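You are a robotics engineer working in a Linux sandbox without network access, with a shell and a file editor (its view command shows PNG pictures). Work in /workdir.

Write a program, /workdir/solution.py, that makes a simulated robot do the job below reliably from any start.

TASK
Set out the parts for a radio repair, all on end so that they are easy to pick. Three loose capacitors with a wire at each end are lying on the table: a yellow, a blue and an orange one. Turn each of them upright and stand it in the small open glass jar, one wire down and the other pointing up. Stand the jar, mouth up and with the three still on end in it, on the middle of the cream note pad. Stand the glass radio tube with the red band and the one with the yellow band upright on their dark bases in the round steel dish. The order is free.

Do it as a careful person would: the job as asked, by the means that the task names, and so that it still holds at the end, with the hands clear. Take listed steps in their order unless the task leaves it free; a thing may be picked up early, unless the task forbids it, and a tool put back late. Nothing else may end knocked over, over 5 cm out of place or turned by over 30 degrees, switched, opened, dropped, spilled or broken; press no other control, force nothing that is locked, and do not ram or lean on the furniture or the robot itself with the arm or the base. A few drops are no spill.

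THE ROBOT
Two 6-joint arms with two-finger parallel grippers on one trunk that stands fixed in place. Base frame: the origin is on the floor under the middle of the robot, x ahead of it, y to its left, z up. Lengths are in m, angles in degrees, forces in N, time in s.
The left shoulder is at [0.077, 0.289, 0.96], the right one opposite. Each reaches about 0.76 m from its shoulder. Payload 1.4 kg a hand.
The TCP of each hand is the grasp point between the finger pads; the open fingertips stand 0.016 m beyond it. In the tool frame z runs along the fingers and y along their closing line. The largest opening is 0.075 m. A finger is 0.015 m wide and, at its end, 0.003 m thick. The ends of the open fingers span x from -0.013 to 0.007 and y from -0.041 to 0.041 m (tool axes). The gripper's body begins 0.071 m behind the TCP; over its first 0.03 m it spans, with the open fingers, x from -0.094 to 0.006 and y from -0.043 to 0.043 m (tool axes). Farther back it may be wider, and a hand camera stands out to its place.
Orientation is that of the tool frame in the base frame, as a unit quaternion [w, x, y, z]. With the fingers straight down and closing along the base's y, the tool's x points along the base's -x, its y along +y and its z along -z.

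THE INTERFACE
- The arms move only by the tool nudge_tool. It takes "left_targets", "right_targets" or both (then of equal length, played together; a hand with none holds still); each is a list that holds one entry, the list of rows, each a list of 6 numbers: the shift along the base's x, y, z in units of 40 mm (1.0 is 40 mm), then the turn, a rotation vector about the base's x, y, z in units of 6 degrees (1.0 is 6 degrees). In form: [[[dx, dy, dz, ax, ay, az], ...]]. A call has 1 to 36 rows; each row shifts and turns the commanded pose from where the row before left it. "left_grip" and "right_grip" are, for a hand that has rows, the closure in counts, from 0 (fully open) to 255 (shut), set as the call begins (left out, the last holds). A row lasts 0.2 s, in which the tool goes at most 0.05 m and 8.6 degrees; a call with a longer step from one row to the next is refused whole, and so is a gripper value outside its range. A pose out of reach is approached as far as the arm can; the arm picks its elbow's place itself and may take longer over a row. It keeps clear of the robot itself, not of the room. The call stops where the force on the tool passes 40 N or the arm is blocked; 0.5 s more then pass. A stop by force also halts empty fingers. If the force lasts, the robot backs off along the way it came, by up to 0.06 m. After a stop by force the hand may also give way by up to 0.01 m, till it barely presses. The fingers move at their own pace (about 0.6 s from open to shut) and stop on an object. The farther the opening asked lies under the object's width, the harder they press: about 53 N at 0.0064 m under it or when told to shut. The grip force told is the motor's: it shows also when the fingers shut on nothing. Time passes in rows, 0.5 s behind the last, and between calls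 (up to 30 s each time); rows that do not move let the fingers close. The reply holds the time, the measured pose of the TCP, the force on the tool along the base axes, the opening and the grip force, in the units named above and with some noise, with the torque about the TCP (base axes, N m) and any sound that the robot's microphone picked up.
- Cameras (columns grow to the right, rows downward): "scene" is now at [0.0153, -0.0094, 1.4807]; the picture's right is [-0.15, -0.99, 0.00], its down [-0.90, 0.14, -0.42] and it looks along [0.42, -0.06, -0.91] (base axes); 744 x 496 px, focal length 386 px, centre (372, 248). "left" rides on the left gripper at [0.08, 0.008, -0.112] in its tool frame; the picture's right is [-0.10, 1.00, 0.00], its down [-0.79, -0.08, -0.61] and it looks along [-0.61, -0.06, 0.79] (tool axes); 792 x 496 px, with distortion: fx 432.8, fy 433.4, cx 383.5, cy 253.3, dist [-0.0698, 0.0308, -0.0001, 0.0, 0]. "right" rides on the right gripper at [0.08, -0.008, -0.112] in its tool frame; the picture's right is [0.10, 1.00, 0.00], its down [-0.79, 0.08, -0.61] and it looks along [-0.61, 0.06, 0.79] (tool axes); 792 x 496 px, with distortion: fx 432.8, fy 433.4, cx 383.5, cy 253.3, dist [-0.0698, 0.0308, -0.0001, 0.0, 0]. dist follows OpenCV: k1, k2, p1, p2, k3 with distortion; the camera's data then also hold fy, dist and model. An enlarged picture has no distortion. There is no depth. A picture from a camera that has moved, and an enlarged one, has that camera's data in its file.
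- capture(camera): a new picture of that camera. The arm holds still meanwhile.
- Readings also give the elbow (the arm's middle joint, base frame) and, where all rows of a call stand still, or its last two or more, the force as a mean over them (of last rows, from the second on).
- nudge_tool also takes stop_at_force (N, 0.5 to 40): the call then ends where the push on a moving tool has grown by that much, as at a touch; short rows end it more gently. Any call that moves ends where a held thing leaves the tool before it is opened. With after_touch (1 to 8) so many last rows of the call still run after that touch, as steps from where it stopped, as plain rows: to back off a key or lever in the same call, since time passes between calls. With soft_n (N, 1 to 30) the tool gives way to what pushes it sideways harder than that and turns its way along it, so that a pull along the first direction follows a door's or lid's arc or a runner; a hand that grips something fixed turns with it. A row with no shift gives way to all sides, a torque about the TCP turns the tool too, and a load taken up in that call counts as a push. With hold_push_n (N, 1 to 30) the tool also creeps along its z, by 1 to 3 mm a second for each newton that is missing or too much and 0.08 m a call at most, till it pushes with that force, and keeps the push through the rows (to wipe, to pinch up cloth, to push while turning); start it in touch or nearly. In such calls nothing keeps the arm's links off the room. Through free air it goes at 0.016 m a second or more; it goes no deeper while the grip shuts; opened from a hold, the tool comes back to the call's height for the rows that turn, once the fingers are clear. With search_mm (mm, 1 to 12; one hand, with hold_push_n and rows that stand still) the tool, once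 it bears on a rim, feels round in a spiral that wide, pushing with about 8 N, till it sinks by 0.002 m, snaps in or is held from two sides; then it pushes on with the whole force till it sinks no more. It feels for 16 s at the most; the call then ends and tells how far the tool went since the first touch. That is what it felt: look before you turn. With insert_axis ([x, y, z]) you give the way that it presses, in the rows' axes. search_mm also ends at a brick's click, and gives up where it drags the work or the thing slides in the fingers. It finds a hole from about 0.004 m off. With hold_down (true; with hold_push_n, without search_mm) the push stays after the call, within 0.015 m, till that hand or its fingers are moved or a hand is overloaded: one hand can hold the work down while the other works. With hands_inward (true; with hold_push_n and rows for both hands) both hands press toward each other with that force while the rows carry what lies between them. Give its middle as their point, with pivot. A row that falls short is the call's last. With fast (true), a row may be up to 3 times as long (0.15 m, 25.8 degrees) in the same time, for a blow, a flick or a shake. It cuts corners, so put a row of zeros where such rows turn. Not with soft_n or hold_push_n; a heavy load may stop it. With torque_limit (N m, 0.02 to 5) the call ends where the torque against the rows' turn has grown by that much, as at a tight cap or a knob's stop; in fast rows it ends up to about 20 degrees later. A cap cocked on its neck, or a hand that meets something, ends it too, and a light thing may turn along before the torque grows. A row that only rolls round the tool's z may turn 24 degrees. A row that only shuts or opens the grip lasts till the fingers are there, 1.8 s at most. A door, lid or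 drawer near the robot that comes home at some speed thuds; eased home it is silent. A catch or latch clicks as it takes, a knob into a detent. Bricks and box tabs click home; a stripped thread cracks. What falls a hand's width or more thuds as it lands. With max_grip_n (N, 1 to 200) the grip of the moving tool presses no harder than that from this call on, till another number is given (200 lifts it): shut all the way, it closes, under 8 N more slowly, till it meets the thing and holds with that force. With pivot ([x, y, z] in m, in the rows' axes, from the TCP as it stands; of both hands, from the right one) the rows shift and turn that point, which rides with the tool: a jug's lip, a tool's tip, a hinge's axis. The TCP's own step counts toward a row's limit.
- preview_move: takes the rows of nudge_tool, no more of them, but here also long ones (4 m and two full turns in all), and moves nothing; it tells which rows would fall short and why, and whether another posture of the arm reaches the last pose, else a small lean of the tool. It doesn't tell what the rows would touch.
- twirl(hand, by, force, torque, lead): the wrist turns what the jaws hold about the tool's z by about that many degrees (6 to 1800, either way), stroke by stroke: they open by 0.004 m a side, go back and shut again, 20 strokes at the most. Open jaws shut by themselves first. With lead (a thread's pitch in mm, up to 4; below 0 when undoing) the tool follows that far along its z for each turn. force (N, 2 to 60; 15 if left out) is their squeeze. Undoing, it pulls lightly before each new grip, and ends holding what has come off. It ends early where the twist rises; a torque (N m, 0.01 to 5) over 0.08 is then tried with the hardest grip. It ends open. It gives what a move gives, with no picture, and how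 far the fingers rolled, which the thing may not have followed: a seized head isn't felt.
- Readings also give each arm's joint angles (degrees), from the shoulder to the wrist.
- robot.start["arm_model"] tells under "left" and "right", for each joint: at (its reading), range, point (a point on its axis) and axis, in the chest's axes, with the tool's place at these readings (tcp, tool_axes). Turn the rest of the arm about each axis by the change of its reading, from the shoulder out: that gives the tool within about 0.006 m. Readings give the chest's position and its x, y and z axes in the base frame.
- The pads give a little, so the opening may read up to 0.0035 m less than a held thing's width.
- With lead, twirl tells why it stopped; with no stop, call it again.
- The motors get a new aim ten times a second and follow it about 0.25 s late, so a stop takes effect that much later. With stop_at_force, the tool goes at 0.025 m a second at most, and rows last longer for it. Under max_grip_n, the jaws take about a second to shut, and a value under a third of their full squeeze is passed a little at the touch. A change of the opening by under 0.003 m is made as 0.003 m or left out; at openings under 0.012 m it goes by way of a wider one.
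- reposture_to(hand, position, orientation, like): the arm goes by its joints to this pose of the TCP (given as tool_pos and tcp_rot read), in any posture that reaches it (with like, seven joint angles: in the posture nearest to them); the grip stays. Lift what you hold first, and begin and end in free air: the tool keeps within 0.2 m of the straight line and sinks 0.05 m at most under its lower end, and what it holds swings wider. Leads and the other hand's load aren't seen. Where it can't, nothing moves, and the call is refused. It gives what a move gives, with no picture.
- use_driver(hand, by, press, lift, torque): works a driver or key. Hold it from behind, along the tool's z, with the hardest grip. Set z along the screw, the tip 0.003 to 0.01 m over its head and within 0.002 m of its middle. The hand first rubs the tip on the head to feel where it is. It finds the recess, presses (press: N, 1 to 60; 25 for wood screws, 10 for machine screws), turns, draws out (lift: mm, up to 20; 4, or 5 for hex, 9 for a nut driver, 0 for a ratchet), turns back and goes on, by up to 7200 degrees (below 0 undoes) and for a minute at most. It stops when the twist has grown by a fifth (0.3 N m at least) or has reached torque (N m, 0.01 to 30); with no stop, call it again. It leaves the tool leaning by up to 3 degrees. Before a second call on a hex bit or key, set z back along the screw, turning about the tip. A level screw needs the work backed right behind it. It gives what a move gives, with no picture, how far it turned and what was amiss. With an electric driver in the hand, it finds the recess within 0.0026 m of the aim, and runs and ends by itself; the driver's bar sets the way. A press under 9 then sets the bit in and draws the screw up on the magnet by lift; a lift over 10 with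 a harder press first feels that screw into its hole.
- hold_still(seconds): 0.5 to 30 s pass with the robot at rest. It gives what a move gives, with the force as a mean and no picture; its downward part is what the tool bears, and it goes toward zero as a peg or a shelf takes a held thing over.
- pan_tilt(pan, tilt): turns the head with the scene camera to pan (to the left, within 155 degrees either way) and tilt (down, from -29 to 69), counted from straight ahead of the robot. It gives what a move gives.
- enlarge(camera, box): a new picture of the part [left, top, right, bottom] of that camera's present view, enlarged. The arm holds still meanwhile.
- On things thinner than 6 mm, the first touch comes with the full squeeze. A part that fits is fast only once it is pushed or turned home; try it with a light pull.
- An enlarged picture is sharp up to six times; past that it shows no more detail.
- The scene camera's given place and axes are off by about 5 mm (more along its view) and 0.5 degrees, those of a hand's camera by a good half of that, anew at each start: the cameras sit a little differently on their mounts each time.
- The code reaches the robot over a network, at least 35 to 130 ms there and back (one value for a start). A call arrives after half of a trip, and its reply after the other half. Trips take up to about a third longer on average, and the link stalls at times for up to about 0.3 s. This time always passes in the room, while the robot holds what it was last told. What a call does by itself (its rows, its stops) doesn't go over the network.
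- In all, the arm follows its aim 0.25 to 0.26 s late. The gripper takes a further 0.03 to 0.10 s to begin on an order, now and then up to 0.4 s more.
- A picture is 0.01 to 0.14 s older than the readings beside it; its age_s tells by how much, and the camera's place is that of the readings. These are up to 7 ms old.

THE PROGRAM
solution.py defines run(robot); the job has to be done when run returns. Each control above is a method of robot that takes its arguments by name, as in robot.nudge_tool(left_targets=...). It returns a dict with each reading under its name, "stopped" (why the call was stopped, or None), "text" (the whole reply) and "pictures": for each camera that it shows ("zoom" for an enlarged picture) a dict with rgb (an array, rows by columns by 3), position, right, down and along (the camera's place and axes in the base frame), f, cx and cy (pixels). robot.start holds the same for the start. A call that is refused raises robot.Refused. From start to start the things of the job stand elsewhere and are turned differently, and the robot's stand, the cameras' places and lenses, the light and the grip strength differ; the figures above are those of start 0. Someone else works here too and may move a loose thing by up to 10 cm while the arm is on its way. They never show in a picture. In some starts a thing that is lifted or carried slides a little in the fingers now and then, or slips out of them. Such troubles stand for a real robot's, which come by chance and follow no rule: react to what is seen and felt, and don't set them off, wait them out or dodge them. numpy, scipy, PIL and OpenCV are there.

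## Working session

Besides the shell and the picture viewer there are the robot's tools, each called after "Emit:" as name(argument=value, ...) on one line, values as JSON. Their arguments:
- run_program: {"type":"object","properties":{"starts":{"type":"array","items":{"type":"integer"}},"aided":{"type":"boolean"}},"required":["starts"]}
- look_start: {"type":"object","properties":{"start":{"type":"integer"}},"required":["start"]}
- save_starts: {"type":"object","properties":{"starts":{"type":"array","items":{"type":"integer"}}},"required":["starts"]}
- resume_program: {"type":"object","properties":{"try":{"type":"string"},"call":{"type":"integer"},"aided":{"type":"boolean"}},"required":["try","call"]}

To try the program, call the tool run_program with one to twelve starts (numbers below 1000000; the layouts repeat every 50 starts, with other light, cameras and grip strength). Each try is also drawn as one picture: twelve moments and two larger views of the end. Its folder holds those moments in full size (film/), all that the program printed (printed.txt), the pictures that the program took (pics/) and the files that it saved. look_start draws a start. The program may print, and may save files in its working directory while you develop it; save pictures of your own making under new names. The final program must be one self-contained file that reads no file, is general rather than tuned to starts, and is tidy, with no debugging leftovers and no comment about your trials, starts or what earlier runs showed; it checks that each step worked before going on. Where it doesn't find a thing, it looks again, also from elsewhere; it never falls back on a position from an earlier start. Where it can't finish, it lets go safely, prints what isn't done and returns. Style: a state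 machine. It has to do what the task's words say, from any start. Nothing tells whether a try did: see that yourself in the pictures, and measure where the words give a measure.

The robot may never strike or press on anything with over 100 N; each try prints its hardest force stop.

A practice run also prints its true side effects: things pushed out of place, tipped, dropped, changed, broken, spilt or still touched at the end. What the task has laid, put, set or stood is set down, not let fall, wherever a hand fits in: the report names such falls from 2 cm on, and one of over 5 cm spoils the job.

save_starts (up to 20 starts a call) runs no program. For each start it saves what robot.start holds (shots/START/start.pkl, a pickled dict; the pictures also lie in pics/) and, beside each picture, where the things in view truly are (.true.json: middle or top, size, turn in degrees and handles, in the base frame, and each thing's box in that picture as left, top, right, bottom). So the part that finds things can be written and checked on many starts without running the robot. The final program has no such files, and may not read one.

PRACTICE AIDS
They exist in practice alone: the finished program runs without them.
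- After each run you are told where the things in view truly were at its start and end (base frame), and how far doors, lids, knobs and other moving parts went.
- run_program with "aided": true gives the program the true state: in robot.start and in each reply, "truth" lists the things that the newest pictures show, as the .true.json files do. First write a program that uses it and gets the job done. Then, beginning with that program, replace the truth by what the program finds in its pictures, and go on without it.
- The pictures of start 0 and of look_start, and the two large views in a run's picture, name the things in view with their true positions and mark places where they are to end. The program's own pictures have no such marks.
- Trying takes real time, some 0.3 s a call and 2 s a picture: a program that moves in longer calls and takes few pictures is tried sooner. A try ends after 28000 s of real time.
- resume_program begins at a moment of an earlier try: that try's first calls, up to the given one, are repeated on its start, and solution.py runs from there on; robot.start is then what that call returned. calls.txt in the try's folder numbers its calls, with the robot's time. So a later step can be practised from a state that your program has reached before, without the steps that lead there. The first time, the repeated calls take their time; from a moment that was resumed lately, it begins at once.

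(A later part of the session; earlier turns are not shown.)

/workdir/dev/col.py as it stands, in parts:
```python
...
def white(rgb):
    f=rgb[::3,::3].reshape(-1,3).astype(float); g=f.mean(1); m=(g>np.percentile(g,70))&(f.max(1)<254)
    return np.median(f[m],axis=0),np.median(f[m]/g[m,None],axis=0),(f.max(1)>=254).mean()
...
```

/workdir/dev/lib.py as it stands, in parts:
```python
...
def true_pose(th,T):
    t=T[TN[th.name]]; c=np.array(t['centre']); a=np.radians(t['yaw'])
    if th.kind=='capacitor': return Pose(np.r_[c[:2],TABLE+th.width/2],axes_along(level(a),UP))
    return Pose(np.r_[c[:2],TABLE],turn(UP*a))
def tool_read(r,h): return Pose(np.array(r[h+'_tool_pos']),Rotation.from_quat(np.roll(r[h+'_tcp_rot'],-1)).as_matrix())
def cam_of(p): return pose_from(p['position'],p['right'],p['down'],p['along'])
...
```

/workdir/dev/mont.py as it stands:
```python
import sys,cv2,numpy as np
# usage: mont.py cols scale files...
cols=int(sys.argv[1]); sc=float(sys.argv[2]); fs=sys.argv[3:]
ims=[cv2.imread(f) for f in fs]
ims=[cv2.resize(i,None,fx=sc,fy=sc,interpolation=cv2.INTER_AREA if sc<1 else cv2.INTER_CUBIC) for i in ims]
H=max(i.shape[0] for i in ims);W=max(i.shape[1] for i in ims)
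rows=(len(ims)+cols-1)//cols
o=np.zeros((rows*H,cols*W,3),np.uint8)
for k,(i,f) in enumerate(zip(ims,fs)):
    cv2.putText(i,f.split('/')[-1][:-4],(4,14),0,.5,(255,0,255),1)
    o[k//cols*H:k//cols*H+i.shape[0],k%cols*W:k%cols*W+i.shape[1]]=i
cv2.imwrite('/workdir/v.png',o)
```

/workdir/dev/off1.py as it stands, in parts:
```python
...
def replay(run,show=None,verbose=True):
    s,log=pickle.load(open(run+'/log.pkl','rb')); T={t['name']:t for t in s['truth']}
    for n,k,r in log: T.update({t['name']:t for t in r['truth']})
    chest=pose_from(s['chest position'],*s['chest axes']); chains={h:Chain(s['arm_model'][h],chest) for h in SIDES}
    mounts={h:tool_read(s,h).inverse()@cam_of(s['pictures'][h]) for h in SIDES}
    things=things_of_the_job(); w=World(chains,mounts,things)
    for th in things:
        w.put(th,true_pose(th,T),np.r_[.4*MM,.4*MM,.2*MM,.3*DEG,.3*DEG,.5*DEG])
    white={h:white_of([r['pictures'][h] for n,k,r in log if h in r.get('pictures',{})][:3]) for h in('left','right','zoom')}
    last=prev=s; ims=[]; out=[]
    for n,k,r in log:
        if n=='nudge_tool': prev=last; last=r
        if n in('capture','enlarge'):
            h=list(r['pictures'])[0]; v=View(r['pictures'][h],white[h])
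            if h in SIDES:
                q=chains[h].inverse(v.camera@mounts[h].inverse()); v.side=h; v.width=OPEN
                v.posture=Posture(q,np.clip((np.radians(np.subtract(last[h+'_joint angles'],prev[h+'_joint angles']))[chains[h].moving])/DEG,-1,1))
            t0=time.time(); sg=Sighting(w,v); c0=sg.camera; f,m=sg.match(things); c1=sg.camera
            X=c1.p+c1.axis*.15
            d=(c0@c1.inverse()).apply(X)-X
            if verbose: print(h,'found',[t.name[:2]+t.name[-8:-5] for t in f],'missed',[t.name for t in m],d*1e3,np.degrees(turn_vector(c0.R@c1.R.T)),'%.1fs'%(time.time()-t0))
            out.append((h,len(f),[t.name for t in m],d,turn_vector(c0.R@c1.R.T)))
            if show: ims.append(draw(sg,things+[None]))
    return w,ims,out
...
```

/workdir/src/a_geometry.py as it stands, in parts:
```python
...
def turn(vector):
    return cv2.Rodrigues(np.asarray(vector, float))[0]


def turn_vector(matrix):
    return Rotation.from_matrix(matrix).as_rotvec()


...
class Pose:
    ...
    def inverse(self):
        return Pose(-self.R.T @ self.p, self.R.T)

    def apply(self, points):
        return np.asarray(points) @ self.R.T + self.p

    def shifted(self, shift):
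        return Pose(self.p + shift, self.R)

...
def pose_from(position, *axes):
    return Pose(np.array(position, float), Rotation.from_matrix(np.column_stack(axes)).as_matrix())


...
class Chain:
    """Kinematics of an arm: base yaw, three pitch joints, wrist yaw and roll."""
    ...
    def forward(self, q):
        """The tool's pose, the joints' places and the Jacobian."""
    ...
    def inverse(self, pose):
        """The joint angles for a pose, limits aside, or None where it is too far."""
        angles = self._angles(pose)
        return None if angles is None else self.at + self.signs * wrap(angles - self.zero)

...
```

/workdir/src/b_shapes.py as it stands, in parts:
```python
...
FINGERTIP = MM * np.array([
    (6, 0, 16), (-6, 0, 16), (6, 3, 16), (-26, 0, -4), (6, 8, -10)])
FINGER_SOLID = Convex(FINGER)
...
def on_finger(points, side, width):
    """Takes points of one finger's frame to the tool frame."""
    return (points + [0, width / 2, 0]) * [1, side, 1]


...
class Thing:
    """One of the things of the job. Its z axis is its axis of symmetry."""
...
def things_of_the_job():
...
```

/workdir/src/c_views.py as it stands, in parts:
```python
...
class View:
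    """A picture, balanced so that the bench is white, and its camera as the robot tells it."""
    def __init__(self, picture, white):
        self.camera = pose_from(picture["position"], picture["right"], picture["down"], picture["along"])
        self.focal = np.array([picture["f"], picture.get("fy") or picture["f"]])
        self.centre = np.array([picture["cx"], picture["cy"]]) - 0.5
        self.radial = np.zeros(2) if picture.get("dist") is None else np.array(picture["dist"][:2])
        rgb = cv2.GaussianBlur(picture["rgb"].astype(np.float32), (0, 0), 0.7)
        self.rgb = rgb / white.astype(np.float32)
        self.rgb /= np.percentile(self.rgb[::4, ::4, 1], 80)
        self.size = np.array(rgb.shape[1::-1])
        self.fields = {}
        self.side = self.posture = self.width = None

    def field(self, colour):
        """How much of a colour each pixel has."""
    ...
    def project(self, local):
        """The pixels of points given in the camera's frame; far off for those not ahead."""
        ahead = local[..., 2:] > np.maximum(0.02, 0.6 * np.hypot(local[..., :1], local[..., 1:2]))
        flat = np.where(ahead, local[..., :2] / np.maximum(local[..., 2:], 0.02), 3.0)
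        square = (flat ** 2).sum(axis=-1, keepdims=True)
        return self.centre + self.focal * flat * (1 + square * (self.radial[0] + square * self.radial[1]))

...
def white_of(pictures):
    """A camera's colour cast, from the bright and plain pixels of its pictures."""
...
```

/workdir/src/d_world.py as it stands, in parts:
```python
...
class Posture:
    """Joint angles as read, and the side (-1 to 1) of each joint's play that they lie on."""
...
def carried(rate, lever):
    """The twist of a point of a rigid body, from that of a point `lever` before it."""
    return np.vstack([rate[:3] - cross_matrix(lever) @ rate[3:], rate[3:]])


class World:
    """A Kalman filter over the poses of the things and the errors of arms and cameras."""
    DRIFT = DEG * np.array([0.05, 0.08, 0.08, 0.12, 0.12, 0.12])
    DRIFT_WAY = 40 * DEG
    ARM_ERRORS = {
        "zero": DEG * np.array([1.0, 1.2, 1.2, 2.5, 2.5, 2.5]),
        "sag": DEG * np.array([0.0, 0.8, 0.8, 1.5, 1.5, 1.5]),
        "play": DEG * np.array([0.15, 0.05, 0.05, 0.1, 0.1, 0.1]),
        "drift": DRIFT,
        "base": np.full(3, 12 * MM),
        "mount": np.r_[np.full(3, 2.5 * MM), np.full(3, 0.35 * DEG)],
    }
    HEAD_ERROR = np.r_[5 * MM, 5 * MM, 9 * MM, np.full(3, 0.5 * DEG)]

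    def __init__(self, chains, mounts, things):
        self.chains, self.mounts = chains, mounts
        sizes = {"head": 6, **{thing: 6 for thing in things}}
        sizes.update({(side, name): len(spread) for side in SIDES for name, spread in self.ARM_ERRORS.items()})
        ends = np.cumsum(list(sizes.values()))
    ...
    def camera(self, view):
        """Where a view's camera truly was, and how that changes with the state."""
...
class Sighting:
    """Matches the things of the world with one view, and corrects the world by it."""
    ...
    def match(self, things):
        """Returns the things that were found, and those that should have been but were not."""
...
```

View /workdir/v.png

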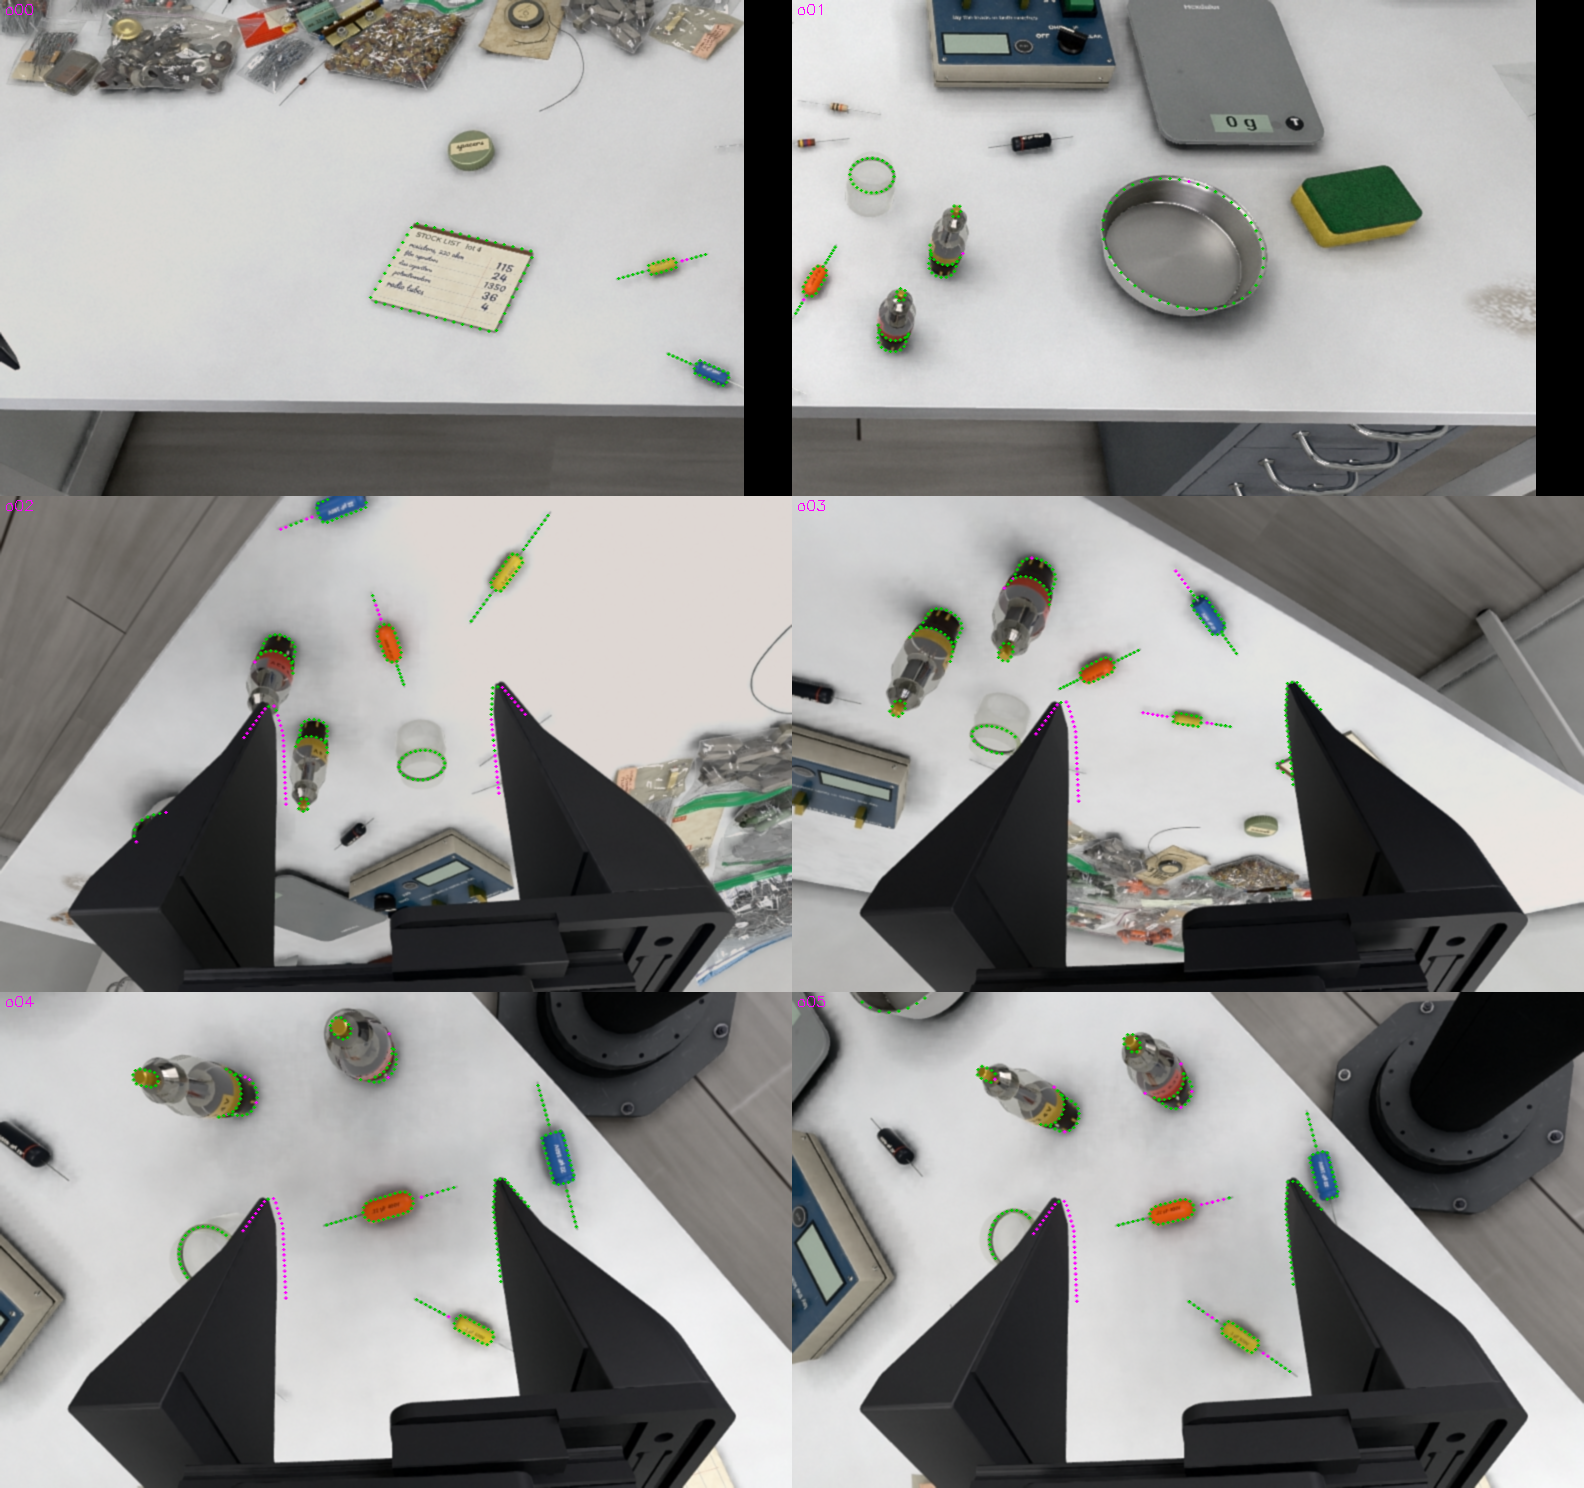

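```bash
cd /workdir && python3 - <<'E'
s=open('src/c_views.py').read()
s=s.replace('''        self.rgb = rgb / white.astype(np.float32)
''','''        self.rgb = np.minimum(rgb / white, 255 / white.max()).astype(np.float32)
''')
open('src/c_views.py','w').write(s)
E
cat > dev/fing.py <<'E'
exec(open('/workdir/dev/lib.py').read())
from scipy.optimize import least_squares
np.set_printoptions(precision=2)
D=[]
for i in range(30):
    s=pickle.load(open(f'shots/{i}/start.pkl','rb'))
    for h in SIDES:
        p=s['pictures'][h]; v=View(p,white_of([p])); m=tool_read(s,h).inverse()@v.camera
        g=cv2.resize(v.field('dark'),None,fx=4,fy=4,interpolation=cv2.INTER_CUBIC)
        cs=max(cv2.findContours((g>.6).astype(np.uint8),cv2.RETR_EXTERNAL,cv2.CHAIN_APPROX_NONE)[0],key=cv2.contourArea)[:,0]
        cs=(cs+.5)/4-.5; pts={}
        for sd in(-1,1):
            tip=v.project(m.inverse().apply(on_finger(np.array([[.006,.0015,.016]]),sd,OPEN)))[0]
            c=cs[(np.abs(cs[:,0]-tip[0])<45)&(cs[:,1]>tip[1]-40)&(cs[:,1]<tip[1]+90)]
            if not len(c): break
            top=c[c[:,1].argmin()]
            if np.linalg.norm(top-tip)>16: break
            inner=(c[:,0]-top[0])*sd<0
            c=c[np.where(inner,c[:,1]<top[1]+80,c[:,1]<top[1]+30)]
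            if len(c)>520: break
            pts[sd]=c[::10]
        if len(pts)==2: D.append((h,v,m,pts)); v.rgb=None; v.fields={}
print(len(D))
def model(z): return MM*np.array([(6,z[0],z[1]),(z[2],z[0],z[3]),(6,z[4],z[5]),(z[6],z[0],-8),(6,z[7],-10)])
def res(z):
    out=[];F=model(z)
    for k,(h,v,m,pts) in enumerate(D):
        c=m@Pose(z[10+3*k:13+3*k]*MM,np.eye(3))
        for sd in(-1,1):
            u=v.project(c.inverse().apply(on_finger(F,sd,OPEN)+[0,z[8]*MM,0])); e=ConvexHull(u).equations
            out.append((pts[sd]@e[:,:2].T+e[:,2]).max(1))
    t=z[10:].reshape(-1,3)
    return np.concatenate(out+[z[10:]/2,t.mean(0)*50,[z[8]*100,z[9]]])
r=least_squares(res,np.r_[0,16,-6,16,3,16,-30,8,0,0,np.zeros(3*len(D))],loss='soft_l1',f_scale=.5,max_nfev=15,diff_step=None)
print(model(r.x)*1e3,np.median(np.abs(r.fun)))
t=r.x[10:].reshape(-1,3)
for h in SIDES: 
    a=t[[d[0]==h for d in D]]; print(h,len(a),a.mean(0),a.std(0),np.abs(a).max(0))
E
time python3 dev/fing.py
```

```text
34
[[  6.     0.81  15.96]
 [ -5.01   0.81  16.27]
 [  6.     3.01  15.19]
 [-27.57   0.81  -8.  ]
 [  6.     7.57 -10.  ]] 0.1421571169044853
left 23 [0.09 0.23 0.  ] [1.89 1.57 2.81] [4.37 3.07 6.34]
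right 11 [ 0.23 -0.49 -0.01] [1.47 2.13 2.87] [2.63 3.86 7.08]
real	0m6.837s
user	0m8.178s
sys	0m0.240s
```

```bash
cd /workdir && python3 - <<'E'
s=open('src/b_shapes.py').read()
s=s.replace('''    (6, 0, 16), (-6, 0, 16), (6, 3, 16), (-26, 0, -4), (6, 8, -10)])''','''    (6, 0.8, 16), (-5, 0.8, 16.3), (6, 3, 15.2), (-27.6, 0.8, -8), (6, 7.6, -10)])''')
open('src/b_shapes.py','w').write(s)
s=open('src/d_world.py').read()
s=s.replace("np.r_[np.full(3, 2.5 * MM), np.full(3, 0.35 * DEG)]","np.r_[2 * MM, 2 * MM, 3 * MM, np.full(3, 0.35 * DEG)]")
open('src/d_world.py','w').write(s)
s=open('dev/off1.py').read()
s=s.replace("f,m=sg.match(things);","f,m=sg.match(things+([None] if h in SIDES and sum(o[0]==h for o in out)<3 else [])); f=[t for t in f if t]; m=[t or Thing('fingers',0,0,0,0) for t in m];")
open('dev/off1.py','w').write(s)
E
cat > dev/off2.py <<'E'
__name__='x'; exec(open('/workdir/dev/off1.py').read())
E=[];par={}
for run in sorted(glob.glob('runs/008_*')):
    w,_,out=replay(run,verbose=False)
    for h in SIDES:
        o=[x for x in out if x[0]==h]
        e=np.array([np.linalg.norm(x[3]) for x in o])*1e3
        print(run[9:],h,e,[ (i,x[2]) for i,x in enumerate(o) if x[2]])
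        E+=[np.r_[x[3]*1e3,x[4]/DEG] for x in o[5:]]
        for n in w.ARM_ERRORS: par.setdefault(n,[]).append(w[h,n]*(1e3 if n in('base','mount') else 1/DEG))
np.set_printoptions(precision=2)
print('rms',np.sqrt((np.array(E)**2).mean(0)))
for n,v in par.items(): print(n,np.mean(v,0),np.std(v,0))
E
time python3 dev/off2.py
```

```text
start1 left [3.5 6.2 2.6 2.1 3.4 1.5 0.5 1.  0.9 0.9 0.5 0.7] []
start1 right [10.7  2.4  2.1  1.4  0.5  1.7] []
start10 left [14.8  3.7  1.9  2.3 11.9  5.6  3.1  7.2  3.3  8.   1.7  3.5] [(4, ['orange capacitor']), (7, ['orange capacitor'])]
start10 right [4.4 1.3 0.9 0.9 0.8 0.7 0.2 0.7 0.2 2.2 3.  1.5] []
start11 left [6.7 5.4 2.5 3.8 0.7 1.4 0.6 2.  0.5 0.5 1.9 1.7] []
start11 right [8.8 4.6 1.5 5.2 1.2 1.  1.2 1.6 1.1 2.  3.  1. ] []
start14 left [2.8 4.3 5.  4.  1.6 0.7 0.6 0.8 1.4 0.8 0.7 1.8] []
start14 right [5.2 1.9 5.  1.7 1.6 0.1 0.3 0.9 0.4 1.4 1.4 1.4] []
start18 left [8.9 3.2 0.6 1.2 2.  3.2 0.4 1.  1.1 0.6 1.8 0.6] []
start18 right [5.6 4.6 0.5 1.7 1.4 1.2 0.7 0.7 1.4 1.1 1.  1.7] []
start2 left [5.9 3.7 1.7 1.6 1.3 3.1 1.8 1.6 1.8 0.5 1.  1.2] []
start2 right [6.9 1.6 2.2 7.4 0.4 0.8 1.2 0.6 0.7 0.2 1.8 0.7] []
start21 left [7.1 4.  3.8 1.1 3.4 1.1 0.5 0.9 1.7 0.2 0.5 0.8] []
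start21 right [11.6  2.7  1.7  2.   1.3  1.8  0.4  2.9  1.9  1.   0.9  2. ] []
start26 left [12.8  2.6  3.7  3.7  0.3  0.2  0.7  1.   0.4  1.7  1.1  0.8] []
start26 right [7.3 4.3 1.9 1.8 2.  2.  2.4 1.8 0.7 1.1 0.9 0.2] []
start27 left [8.4 4.4 2.  1.1 3.3 4.6 0.9 1.6 1.2 1.4 1.3 0.2] []
start27 right [5.2 1.8 1.4 4.1 1.2 1.2 1.6 2.2 2.  2.7 1.  1.8] []
start6 left [11.2  3.6  1.1  5.   1.8  1.3  1.7  0.9  2.3  2.   1.4  2. ] []
start6 right [1.2 2.4 0.3 1.5 1.1 2.  1.9 0.9 1.1 1.3 0.7 2.7] [(1, ['yellow capacitor'])]
start7 left [6.9 4.6 6.9 1.5 1.7 0.8 0.4 1.7 1.4 0.9 0.7 0.7] []
start7 right [5.6 1.3 1.2 2.1 3.2 0.8 0.8 1.  0.1 0.8 0.6 1.5] []
start8 left [8.3 2.6 1.4 0.5 2.2 1.4 0.4 0.2 2.2 1.5 0.5 0.3] []
start8 right [4.2 2.1 3.6 1.6 2.4 1.5 1.2 0.5 0.6 3.8 1.8 0.9] []
rms [0.84 0.95 1.21 0.22 0.23 0.13]
zero [-0.09 -0.03 -0.12 -0.15  0.39  0.15] [0.45 0.46 0.49 1.94 1.39 2.34]
sag [0.   0.28 0.18 1.01 0.66 0.04] [0.   0.28 0.32 0.58 1.08 0.19]
play [-0.09 -0.02  0.01 -0.03 -0.01 -0.05] [0.03 0.02 0.02 0.03 0.04 0.04]
drift [-0.    0.01  0.   -0.    0.01 -0.  ] [0.03 0.03 0.04 0.07 0.08 0.04]
base [-1.1   0.96  2.02] [8.34 1.94 2.78]
mount [ 0.04  0.15 -0.25  0.08 -0.17  0.26] [2.46 1.62 3.63 3.13 3.03 2.35]
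real	0m54.823s
user	1m47.984s
sys	0m0.890s
```

```bash
cd /workdir && python3 dev/off1.py runs/008_start10 | cut -c1-170 | sed -n '3,14p;29,40p' && python3 dev/mont.py 2 .8 /tmp/o0[2-9].png
```

```text
left found ['blapa', 'orapa', 'yeapa', 'ja', 'tulow'] missed [] [ -2.4 -14.3   2.8] [-1.2 -2.4 -2.3] 0.2s
left found ['blapa', 'orapa', 'yeapa', 'ja'] missed [] [-3.6  0.3 -1. ] [ 0.4 -0.3  0.1] 0.1s
left found ['blapa', 'orapa', 'yeapa', 'ja', 'tured', 'tulow'] missed [] [ 1.6  1.  -0.2] [ 0.  -0.3 -0.1] 0.2s
left found ['blapa', 'orapa', 'yeapa', 'ja', 'tulow'] missed [] [-1.6  0.1 -1.6] [ 0.2  0.5 -0. ] 0.1s
left found ['yeapa', 'ja'] missed ['orange capacitor'] [ 7.  -1.3  9.5] [-0.3 -1.  -0. ] 0.1s
left found ['orapa', 'yeapa', 'tured', 'tulow', 'di'] missed [] [ 1.4 -3.2  4.3] [-0.5 -0.6 -0.2] 0.1s
left found ['blapa', 'orapa', 'yeapa', 'ja', 'tured', 'di'] missed [] [-2.2 -1.2  1.7] [-0.3 -0.7  0.1] 0.2s
left found ['blapa', 'yeapa', 'ja', 'tulow'] missed ['orange capacitor'] [-0.9 -6.1  3.8] [-1.4 -1.  -0.4] 0.1s
left found ['blapa', 'orapa', 'yeapa', 'ja', 'tulow'] missed [] [-1.4  0.4 -3. ] [ 0.   0.8 -0. ] 0.1s
left found ['blapa', 'orapa', 'yeapa', 'ja', 'tured', 'tulow', 'nonot'] missed [] [ 0.1 -0.5  8. ] [-0.6 -0.4  0.1] 0.2s
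left found ['orapa', 'ja', 'tured', 'tulow'] missed [] [ 0.  -0.7 -1.6] [-0.   0.1 -0.1] 0.1s
left found ['orapa', 'yeapa', 'tured', 'tulow', 'nonot'] missed [] [-2.7  1.  -1.9] [ 0.2  0.4 -0.1] 0.1s
left zero [-0.52, 0.56, -0.36, 2.99, -0.77, 1.66]
left sag [0.0, 0.3, -0.18, -0.18, -0.56, -0.1]
left play [-0.09, 0.01, 0.02, -0.04, -0.04, -0.09]
left drift [-0.03, -0.05, -0.09, -0.15, 0.16, 0.02]
left base [8.37, 5.05, 0.57]
left mount [3.67, 2.27, -1.87, -0.44, 4.28, -2.47]
right zero [-0.93, -0.53, 0.25, -1.36, -1.7, -1.4]
right sag [0.0, 0.26, 0.25, 0.08, 0.27, 0.14]
right play [-0.04, -0.0, 0.0, -0.02, -0.02, 0.04]
right drift [-0.03, -0.0, 0.01, 0.04, 0.1, 0.01]
right base [-6.39, 1.88, 0.19]
right mount [0.55, 0.99, 2.54, -4.42, -1.56, -0.54]
```

View /workdir/v.png

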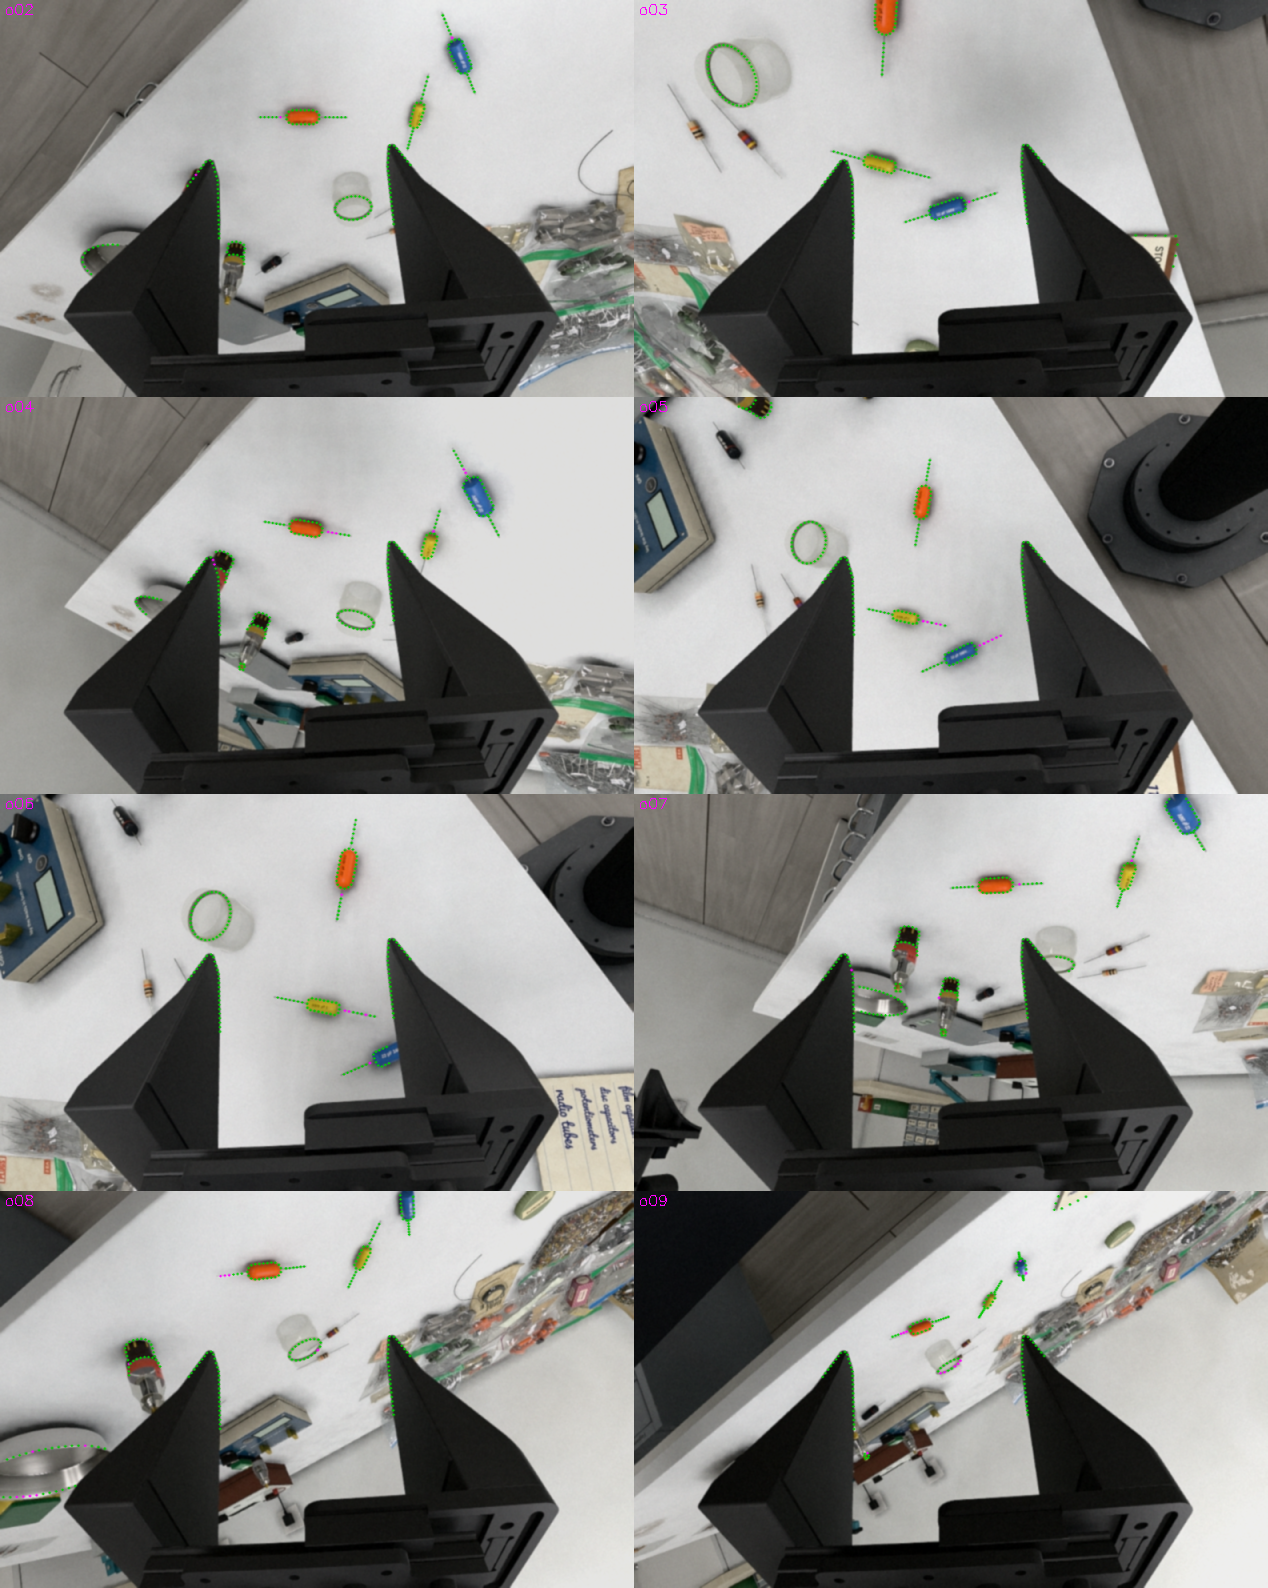

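```bash
cd /workdir && cat > dev/off3.py <<'E'
exec(open('/workdir/dev/lib.py').read())
World.ARM_ERRORS['drift']=World.DRIFT=DEG*np.array([.5,.5,.5,1.,1,1]); World.DRIFT_WAY=1e-3
OUT=[]
for run in sorted(glob.glob('runs/008_*')):
    s,log=pickle.load(open(run+'/log.pkl','rb')); T={t['name']:t for t in s['truth']}
    for n,k,r in log: T.update({t['name']:t for t in r['truth']})
    chest=pose_from(s['chest position'],*s['chest axes']); chains={h:Chain(s['arm_model'][h],chest) for h in SIDES}
    mounts={h:tool_read(s,h).inverse()@cam_of(s['pictures'][h]) for h in SIDES}
    things=things_of_the_job(); w=World(chains,mounts,things)
    for th in things: w.put(th,true_pose(th,T),np.r_[.3*MM,.3*MM,.1*MM,.1*DEG,.1*DEG,.4*DEG])
    white={h:white_of([r['pictures'][h] for n,k,r in log if h in r.get('pictures',{})][:3]) for h in('left','right','zoom')}
    last=prev=s; D={h:[] for h in SIDES}
    for n,k,r in log:
        if n=='nudge_tool': prev=last; last=r
        if n in('capture','enlarge'):
            h=list(r['pictures'])[0]; v=View(r['pictures'][h],white[h])
            if h in SIDES:
                q=chains[h].inverse(v.camera@mounts[h].inverse()); v.side=h; v.width=OPEN
                v.posture=Posture(q,np.clip((np.radians(np.subtract(last[h+'_joint angles'],prev[h+'_joint angles']))[chains[h].moving])/DEG,-1,1))
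            sg=Sighting(w,v); f,m=sg.match(things+([None] if h in SIDES and len(D[h])<3 else []))
            if h in SIDES:
                D[h].append(dict(q=q,play=v.posture.play,p=sg.camera.p,R=sg.camera.R,C=sg.camera_rate@w.P@sg.camera_rate.T,n=len(f)))
    for h in SIDES: OUT.append(dict(run=run,h=h,model=s['arm_model'][h],mount=(mounts[h].p,mounts[h].R),m=w[h,'mount'].copy(),D=D[h],q0=np.radians(s[h+'_joint angles'])[chains[h].moving]))
pickle.dump(OUT,open('/tmp/cams.pkl','wb'))
E
export OMP_NUM_THREADS=1 OPENBLAS_NUM_THREADS=1; time python3 dev/off3.py
cat > dev/off4.py <<'E'
exec(open('/workdir/dev/lib.py').read())
from scipy.optimize import least_squares
np.set_printoptions(precision=2)
OUT=pickle.load(open('/tmp/cams.pkl','rb'))
def fit(o,mode,com=(-.03,0,-.09)):
    ch=Chain(o['model'],Pose(np.array([0,0,.96]),np.eye(3))); M=Pose(*o['mount']); D=o['D']
    A=[];b=[];L=[]
    z=np.zeros(45); sig=np.r_[DEG*np.array([1,1,1,3,3,3]),np.full(3,.015),np.full(3,.0007),np.full(3,.006),
        np.full(6,1.5*DEG)*('g' in mode),np.full(6,.15*DEG)*('p' in mode),np.full(6,.6*DEG)*('s' in mode),np.full(6,.02)*('k' in mode),np.full(6,.5*DEG)*('e' in mode)]+1e-9
    z0=np.zeros(45); z0[9:12]=o['m'][:3]; z=z0.copy()
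    for it in range(3):
        A=[];b=[];raw=[]
        for d in D:
            t,_,J=ch.forward(d['q']); load=-carried(J,t.R@np.array(com))[2]/.3; d['load']=load
            B=np.hstack([np.eye(6),np.zeros((6,9)),np.diag(load),np.diag(d['play']),np.diag(np.tanh(load/.02)),np.diag(d['q']-ch.at),np.diag(np.cos(d['q']-ch.at)-1)])
            t,_,J=ch.forward(d['q']+B@z); t=t.shifted(z[6:9]); c=t@M@Pose(z[9:12],turn(z[12:15]))
            H=carried(J,c.p-t.p)@B; H[:3,6:9]=np.eye(3); H[:,9:15]=np.kron(np.eye(2),c.R)
            e=np.r_[d['p']-c.p,turn_vector(d['R']@c.R.T)]; W=np.linalg.inv(np.linalg.cholesky(d['C']+np.diag([.0002**2]*3+[.0005**2]*3)))
            A.append(W@H); b.append(W@e); raw.append(np.linalg.solve(carried(J,c.p-t.p),e)/DEG)
        A=np.vstack(A)*sig; b=np.concatenate(b); N=A.T@A+np.eye(45)
        z=z+sig*np.linalg.solve(N,A.T@b-(z-z0)/sig)
    return b@b+(((z-z0)/sig)**2).sum()+np.linalg.slogdet(N)[1],z,np.array(raw)
if __name__=='__main__':
  modes=['','p','gp','sp','gsp','gkp','gskp','gskep']
  print(modes); R=np.array([[fit(o,m)[0] for m in modes] for o in OUT])
  for o,r in zip(OUT,R): print(o['run'][9:],o['h'],r.round(0))
  print(R.sum(0))
  Z=np.array([fit(o,'gskp')[1] for o in OUT])
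  for n,i in(('g',15),('p',21),('s',27),('k',33)): print(n,Z[:,i:i+6].mean(0)/DEG,Z[:,i:i+6].std(0)/DEG)
E
python3 dev/off4.py
```

```text
['', 'p', 'gp', 'sp', 'gsp', 'gkp', 'gskp', 'gskep']
start1 left [268. 232. 165. 176. 173. 184. 191. 187.]
start1 right [110. 104. 108. 110. 115. 122. 126. 128.]
start10 left [1231. 1136. 1134. 1092.  896.  744.  596.  506.]
start10 right [244. 235. 223. 235. 227. 228. 231. 227.]
start11 left [489. 325. 282. 252. 225. 291. 238. 236.]
start11 right [374. 252. 246. 220. 226. 259. 237. 231.]
start14 left [287. 258. 239. 222. 218. 254. 233. 230.]
start14 right [309. 259. 248. 253. 235. 261. 241. 239.]
start18 left [267. 160. 166. 167. 173. 181. 187. 183.]
start18 right [250. 239. 215. 203. 199. 232. 219. 221.]
start2 left [251. 206. 192. 208. 195. 203. 206. 209.]
start2 right [301. 216. 197. 192. 194. 212. 208. 211.]
start21 left [372. 250. 221. 238. 225. 231. 239. 238.]
start21 right [302. 266. 208. 234. 215. 219. 227. 228.]
start26 left [246. 196. 189. 207. 201. 210. 220. 215.]
start26 right [266. 198. 181. 161. 168. 197. 188. 185.]
start27 left [363. 262. 211. 253. 222. 212. 220. 222.]
start27 right [254. 254. 236. 243. 246. 245. 245. 244.]
start6 left [236. 211. 197. 194. 201. 213. 212. 216.]
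start6 right [304. 267. 232. 267. 226. 248. 242. 243.]
start7 left [348. 268. 235. 234. 223. 241. 228. 220.]
start7 right [256. 221. 164. 177. 170. 185. 190. 196.]
start8 left [221. 170. 170. 168. 177. 186. 193. 194.]
start8 right [321. 304. 297. 288. 295. 289. 290. 285.]
[7869.07 6487.88 5955.23 5995.36 5643.44 5845.02 5607.13 5494.64]
g [0.   0.14 0.19 0.28 0.44 0.01] [0.   0.76 1.   1.14 0.8  0.04]
p [-0.09 -0.03  0.   -0.02 -0.   -0.08] [0.04 0.07 0.08 0.05 0.05 0.09]
s [ 0.   -0.03 -0.07  0.04  0.1  -0.02] [0.   0.27 0.38 0.26 0.15 0.19]
k [-0.04  0.18 -0.04 -0.27  0.1   0.01] [0.31 0.61 0.28 0.65 0.36 0.07]
real	0m56.193s
user	0m56.263s
sys	0m0.501s
```

```bash
cd /workdir && cat > dev/off5.py <<'E'
__name__='x'; exec(open('/workdir/dev/off4.py').read())
for i in (2,4):
  o=OUT[i]; c,z,raw=fit(o,'gsp'); print(o['run'],o['h'],z[:6]/DEG,z[6:9]*1e3,z[15:21]/DEG,z[27:33]/DEG)
  for d,r in zip(o['D'],raw): print((d['q']/DEG).round(0),d['load'][1:],r,d['n'])
s,log=pickle.load(open('runs/008_start10/log.pkl','rb'))
for n,k,r in log[:36]:
    if n=='nudge_tool' and 'left_targets' in k: print(r['stopped'],r['left_contact_force'],r['left_torque'],r['left_elbow'],r['left_tool_pos'],r['text'][:0])
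E
python3 dev/off5.py
```

```text
runs/008_start10 left [-1.02  0.52 -2.64  3.93 -0.7   1.27] [1.41 3.3  0.46] [ 0.    0.3   2.75  3.91 -1.88 -0.  ] [ 0.    0.19 -0.95 -1.73  0.19 -0.13]
[40. 51. 32. 84. 90.  4.] [ 1.54  0.86  0.07  0.   -0.  ] [ 0.32  0.06 -0.45  0.2   0.22  0.3 ] 6
[27. 37. 80. 45. 82. 90.] [ 1.5   0.97  0.15  0.08 -0.01] [-0.27  0.17 -0.49  0.2  -0.49 -0.16] 5
[ 25.  31.  82.  48.  67. -10.] [ 1.4   0.95  0.12  0.09 -0.01] [-0.03  0.04 -0.28  0.39 -0.29 -0.01] 7
[14. 42. 67. 63. 49. 74.] [ 1.48  0.88  0.05  0.2  -0.01] [ 0.3   0.2  -1.61  1.12  0.47  0.57] 5
[13. 63. 42. 64. 43. 73.] [ 1.69  0.9   0.06  0.21 -0.02] [ 0.03  1.25 -1.87  2.31  0.02  0.06] 3
[ 34.  17.  98.  35.  73. -10.] [ 1.29  1.04  0.22  0.06 -0.01] [-0.27  0.05 -0.03  0.13 -0.27 -0.31] 6
[ 60.  40.  60.  64. 125.  30.] [ 1.5   0.93  0.09 -0.12  0.02] [ 0.34 -0.4   1.49 -1.33  0.8   0.14] 6
[ 82.  21. 100.  57. 137.  53.] [ 1.11  0.8  -0.01 -0.16  0.02] [-0.25 -0.32  2.39 -2.93  0.59 -0.27] 5
[ 50.  50.  53.  72. 120. -77.] [ 1.54  0.87  0.03 -0.16  0.01] [ 0.08  0.35 -0.76  0.7   0.2   0.17] 5
[ 48.  -2. 134.  11. 112.  57.] [ 0.99  1.02  0.28 -0.05 -0.02] [-0.53  0.3   0.76 -1.63 -0.36 -0.77] 7
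[ 51.  57.  28.  74.  99. -32.] [ 1.67  0.93  0.14 -0.06  0.01] [ 0.01  0.85 -2.12  1.45  0.03 -0.06] 4
[39. 45. 58. 62. 90. 64.] [ 1.57  0.95  0.11  0.04 -0.01] [-0.03  0.8  -1.59  1.22  0.13  0.09] 5
runs/008_start11 left [-0.27  0.76  1.67 -0.2   0.92  5.21] [-3.91 -0.24  4.27] [ 0.   -0.43 -1.93  1.38 -0.98 -0.01] [0.   0.27 0.6  0.03 0.38 0.23]
[46. 47. 38. 84. 91.  5.] [ 1.49  0.85  0.05  0.   -0.  ] [ 0.21  1.28 -2.73  1.85  0.11  0.42] 7
[ 46.  -2. 132.   9. 101.  34.] [ 1.02  1.06  0.3  -0.02 -0.01] [-0.27  0.06 -0.12  0.08 -0.43 -0.33] 8
[ 50.  16. 101.  35. 109.  25.] [ 1.25  1.02  0.2  -0.05  0.  ] [-0.08 -0.14 -0.01  0.05  0.02 -0.1 ] 8
[ 68.  31.  94.  47. 135. -70.] [ 1.28  0.83  0.04 -0.21  0.02] [-0.02  0.02  0.12 -0.16  0.04 -0.01] 5
[ 70.  29.  94.  50. 136. -70.] [ 1.26  0.83  0.04 -0.21  0.02] [ 0.05  0.15 -0.03 -0.05  0.02  0.22] 6
[ 69.  33.  69.  72. 128.  53.] [ 1.34  0.86  0.02 -0.13  0.01] [ 0.09  0.22 -0.5   0.54 -0.    0.39] 7
[ 68.  46.  53.  80. 123.  47.] [ 1.45  0.81 -0.02 -0.11  0.02] [ 0.36  0.64 -1.    0.9   0.3   0.62] 6
[ 30.  52.  44.  68.  77. -17.] [ 1.62  0.92  0.09  0.04 -0.01] [ 0.09  0.08 -0.18 -0.02  0.2   0.2 ] 6
[ 58.  49.  55.  75. 119. -51.] [ 1.48  0.81 -0.03 -0.15  0.01] [ 0.12  0.2  -0.33  0.25  0.22  0.17] 5
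[ 55.  22.  85.  48. 101.  51.] [ 1.35  1.03  0.19 -0.01 -0.01] [ 0.35  0.27 -0.29  0.12  0.49  0.43] 7
[ 42.  22.  90.  30.  88. -41.] [ 1.44  1.11  0.28 -0.02  0.02] [ 0.31 -0.08  0.24 -0.28  0.45 -0.36] 5
[ 26.  37.  83.  28.  55. -15.] [ 1.54  1.01  0.2   0.12 -0.02] [-0.01  0.02  0.15 -0.17 -0.04 -0.14] 5
None [2.1, 2.4, 1.2] [0.05, 0.09, -0.06] [0.101, 0.3429, 1.2209] [0.2391, 0.4993, 1.0005] 
None [5.5, -3.6, 1.6] [-0.21, -0.17, -0.08] [0.2309, 0.1559, 1.1289] [0.4198, -0.0069, 0.9733] 
None [4.1, -3.0, 0.2] [0.06, 0.04, -0.03] [0.2188, 0.219, 1.1709] [0.4723, 0.0141, 0.896] 
None [-1.1, -0.6, -2.1] [0.02, -0.06, 0.07] [0.199, 0.2342, 1.1871] [0.4338, 0.0604, 0.9173] 
None [-8.4, 1.4, -0.5] [0.09, -0.16, -0.03] [0.2531, 0.252, 1.154] [0.4743, 0.0502, 0.9608] 
None [-14.3, 0.6, -1.3] [0.03, -0.03, 0.06] [0.31, 0.2439, 1.0781] [0.5416, 0.0379, 0.9217] 
None [5.6, -3.1, 0.1] [-0.02, 0.15, 0.01] [0.1381, 0.2469, 1.2132] [0.3901, 0.0258, 0.9442] 
None [-3.0, 7.8, -1.6] [-0.06, 0.03, -0.04] [0.156, 0.135, 1.1609] [0.3617, -0.063, 0.9524] 
None [0.3, -7.8, 0.4] [0.06, 0.08, -0.08] [0.0749, 0.1881, 1.207] [0.2019, -0.0221, 0.9204] 
None [-6.0, 7.9, -1.1] [0.01, -0.12, 0.06] [0.2008, 0.1331, 1.1339] [0.4616, 0.0096, 0.9387] 
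None [1.3, -1.0, 1.1] [0.17, 0.05, -0.04] [0.068, 0.2911, 1.2239] [0.321, 0.0508, 0.8962] 
None [-7.9, 9.1, -3.5] [-0.12, -0.09, 0.06] [0.2091, 0.1151, 1.1089] [0.4275, -0.0794, 0.9516] 
None [9.3, -8.4, 1.5] [0.04, 0.05, -0.08] [0.2209, 0.171, 1.1469] [0.427, -0.0462, 0.9149] 
None [2.1, 1.2, 1.6] [0.04, 0.04, 0.09] [0.104, 0.3479, 1.2201] [0.2428, 0.5026, 1.0044] 
```

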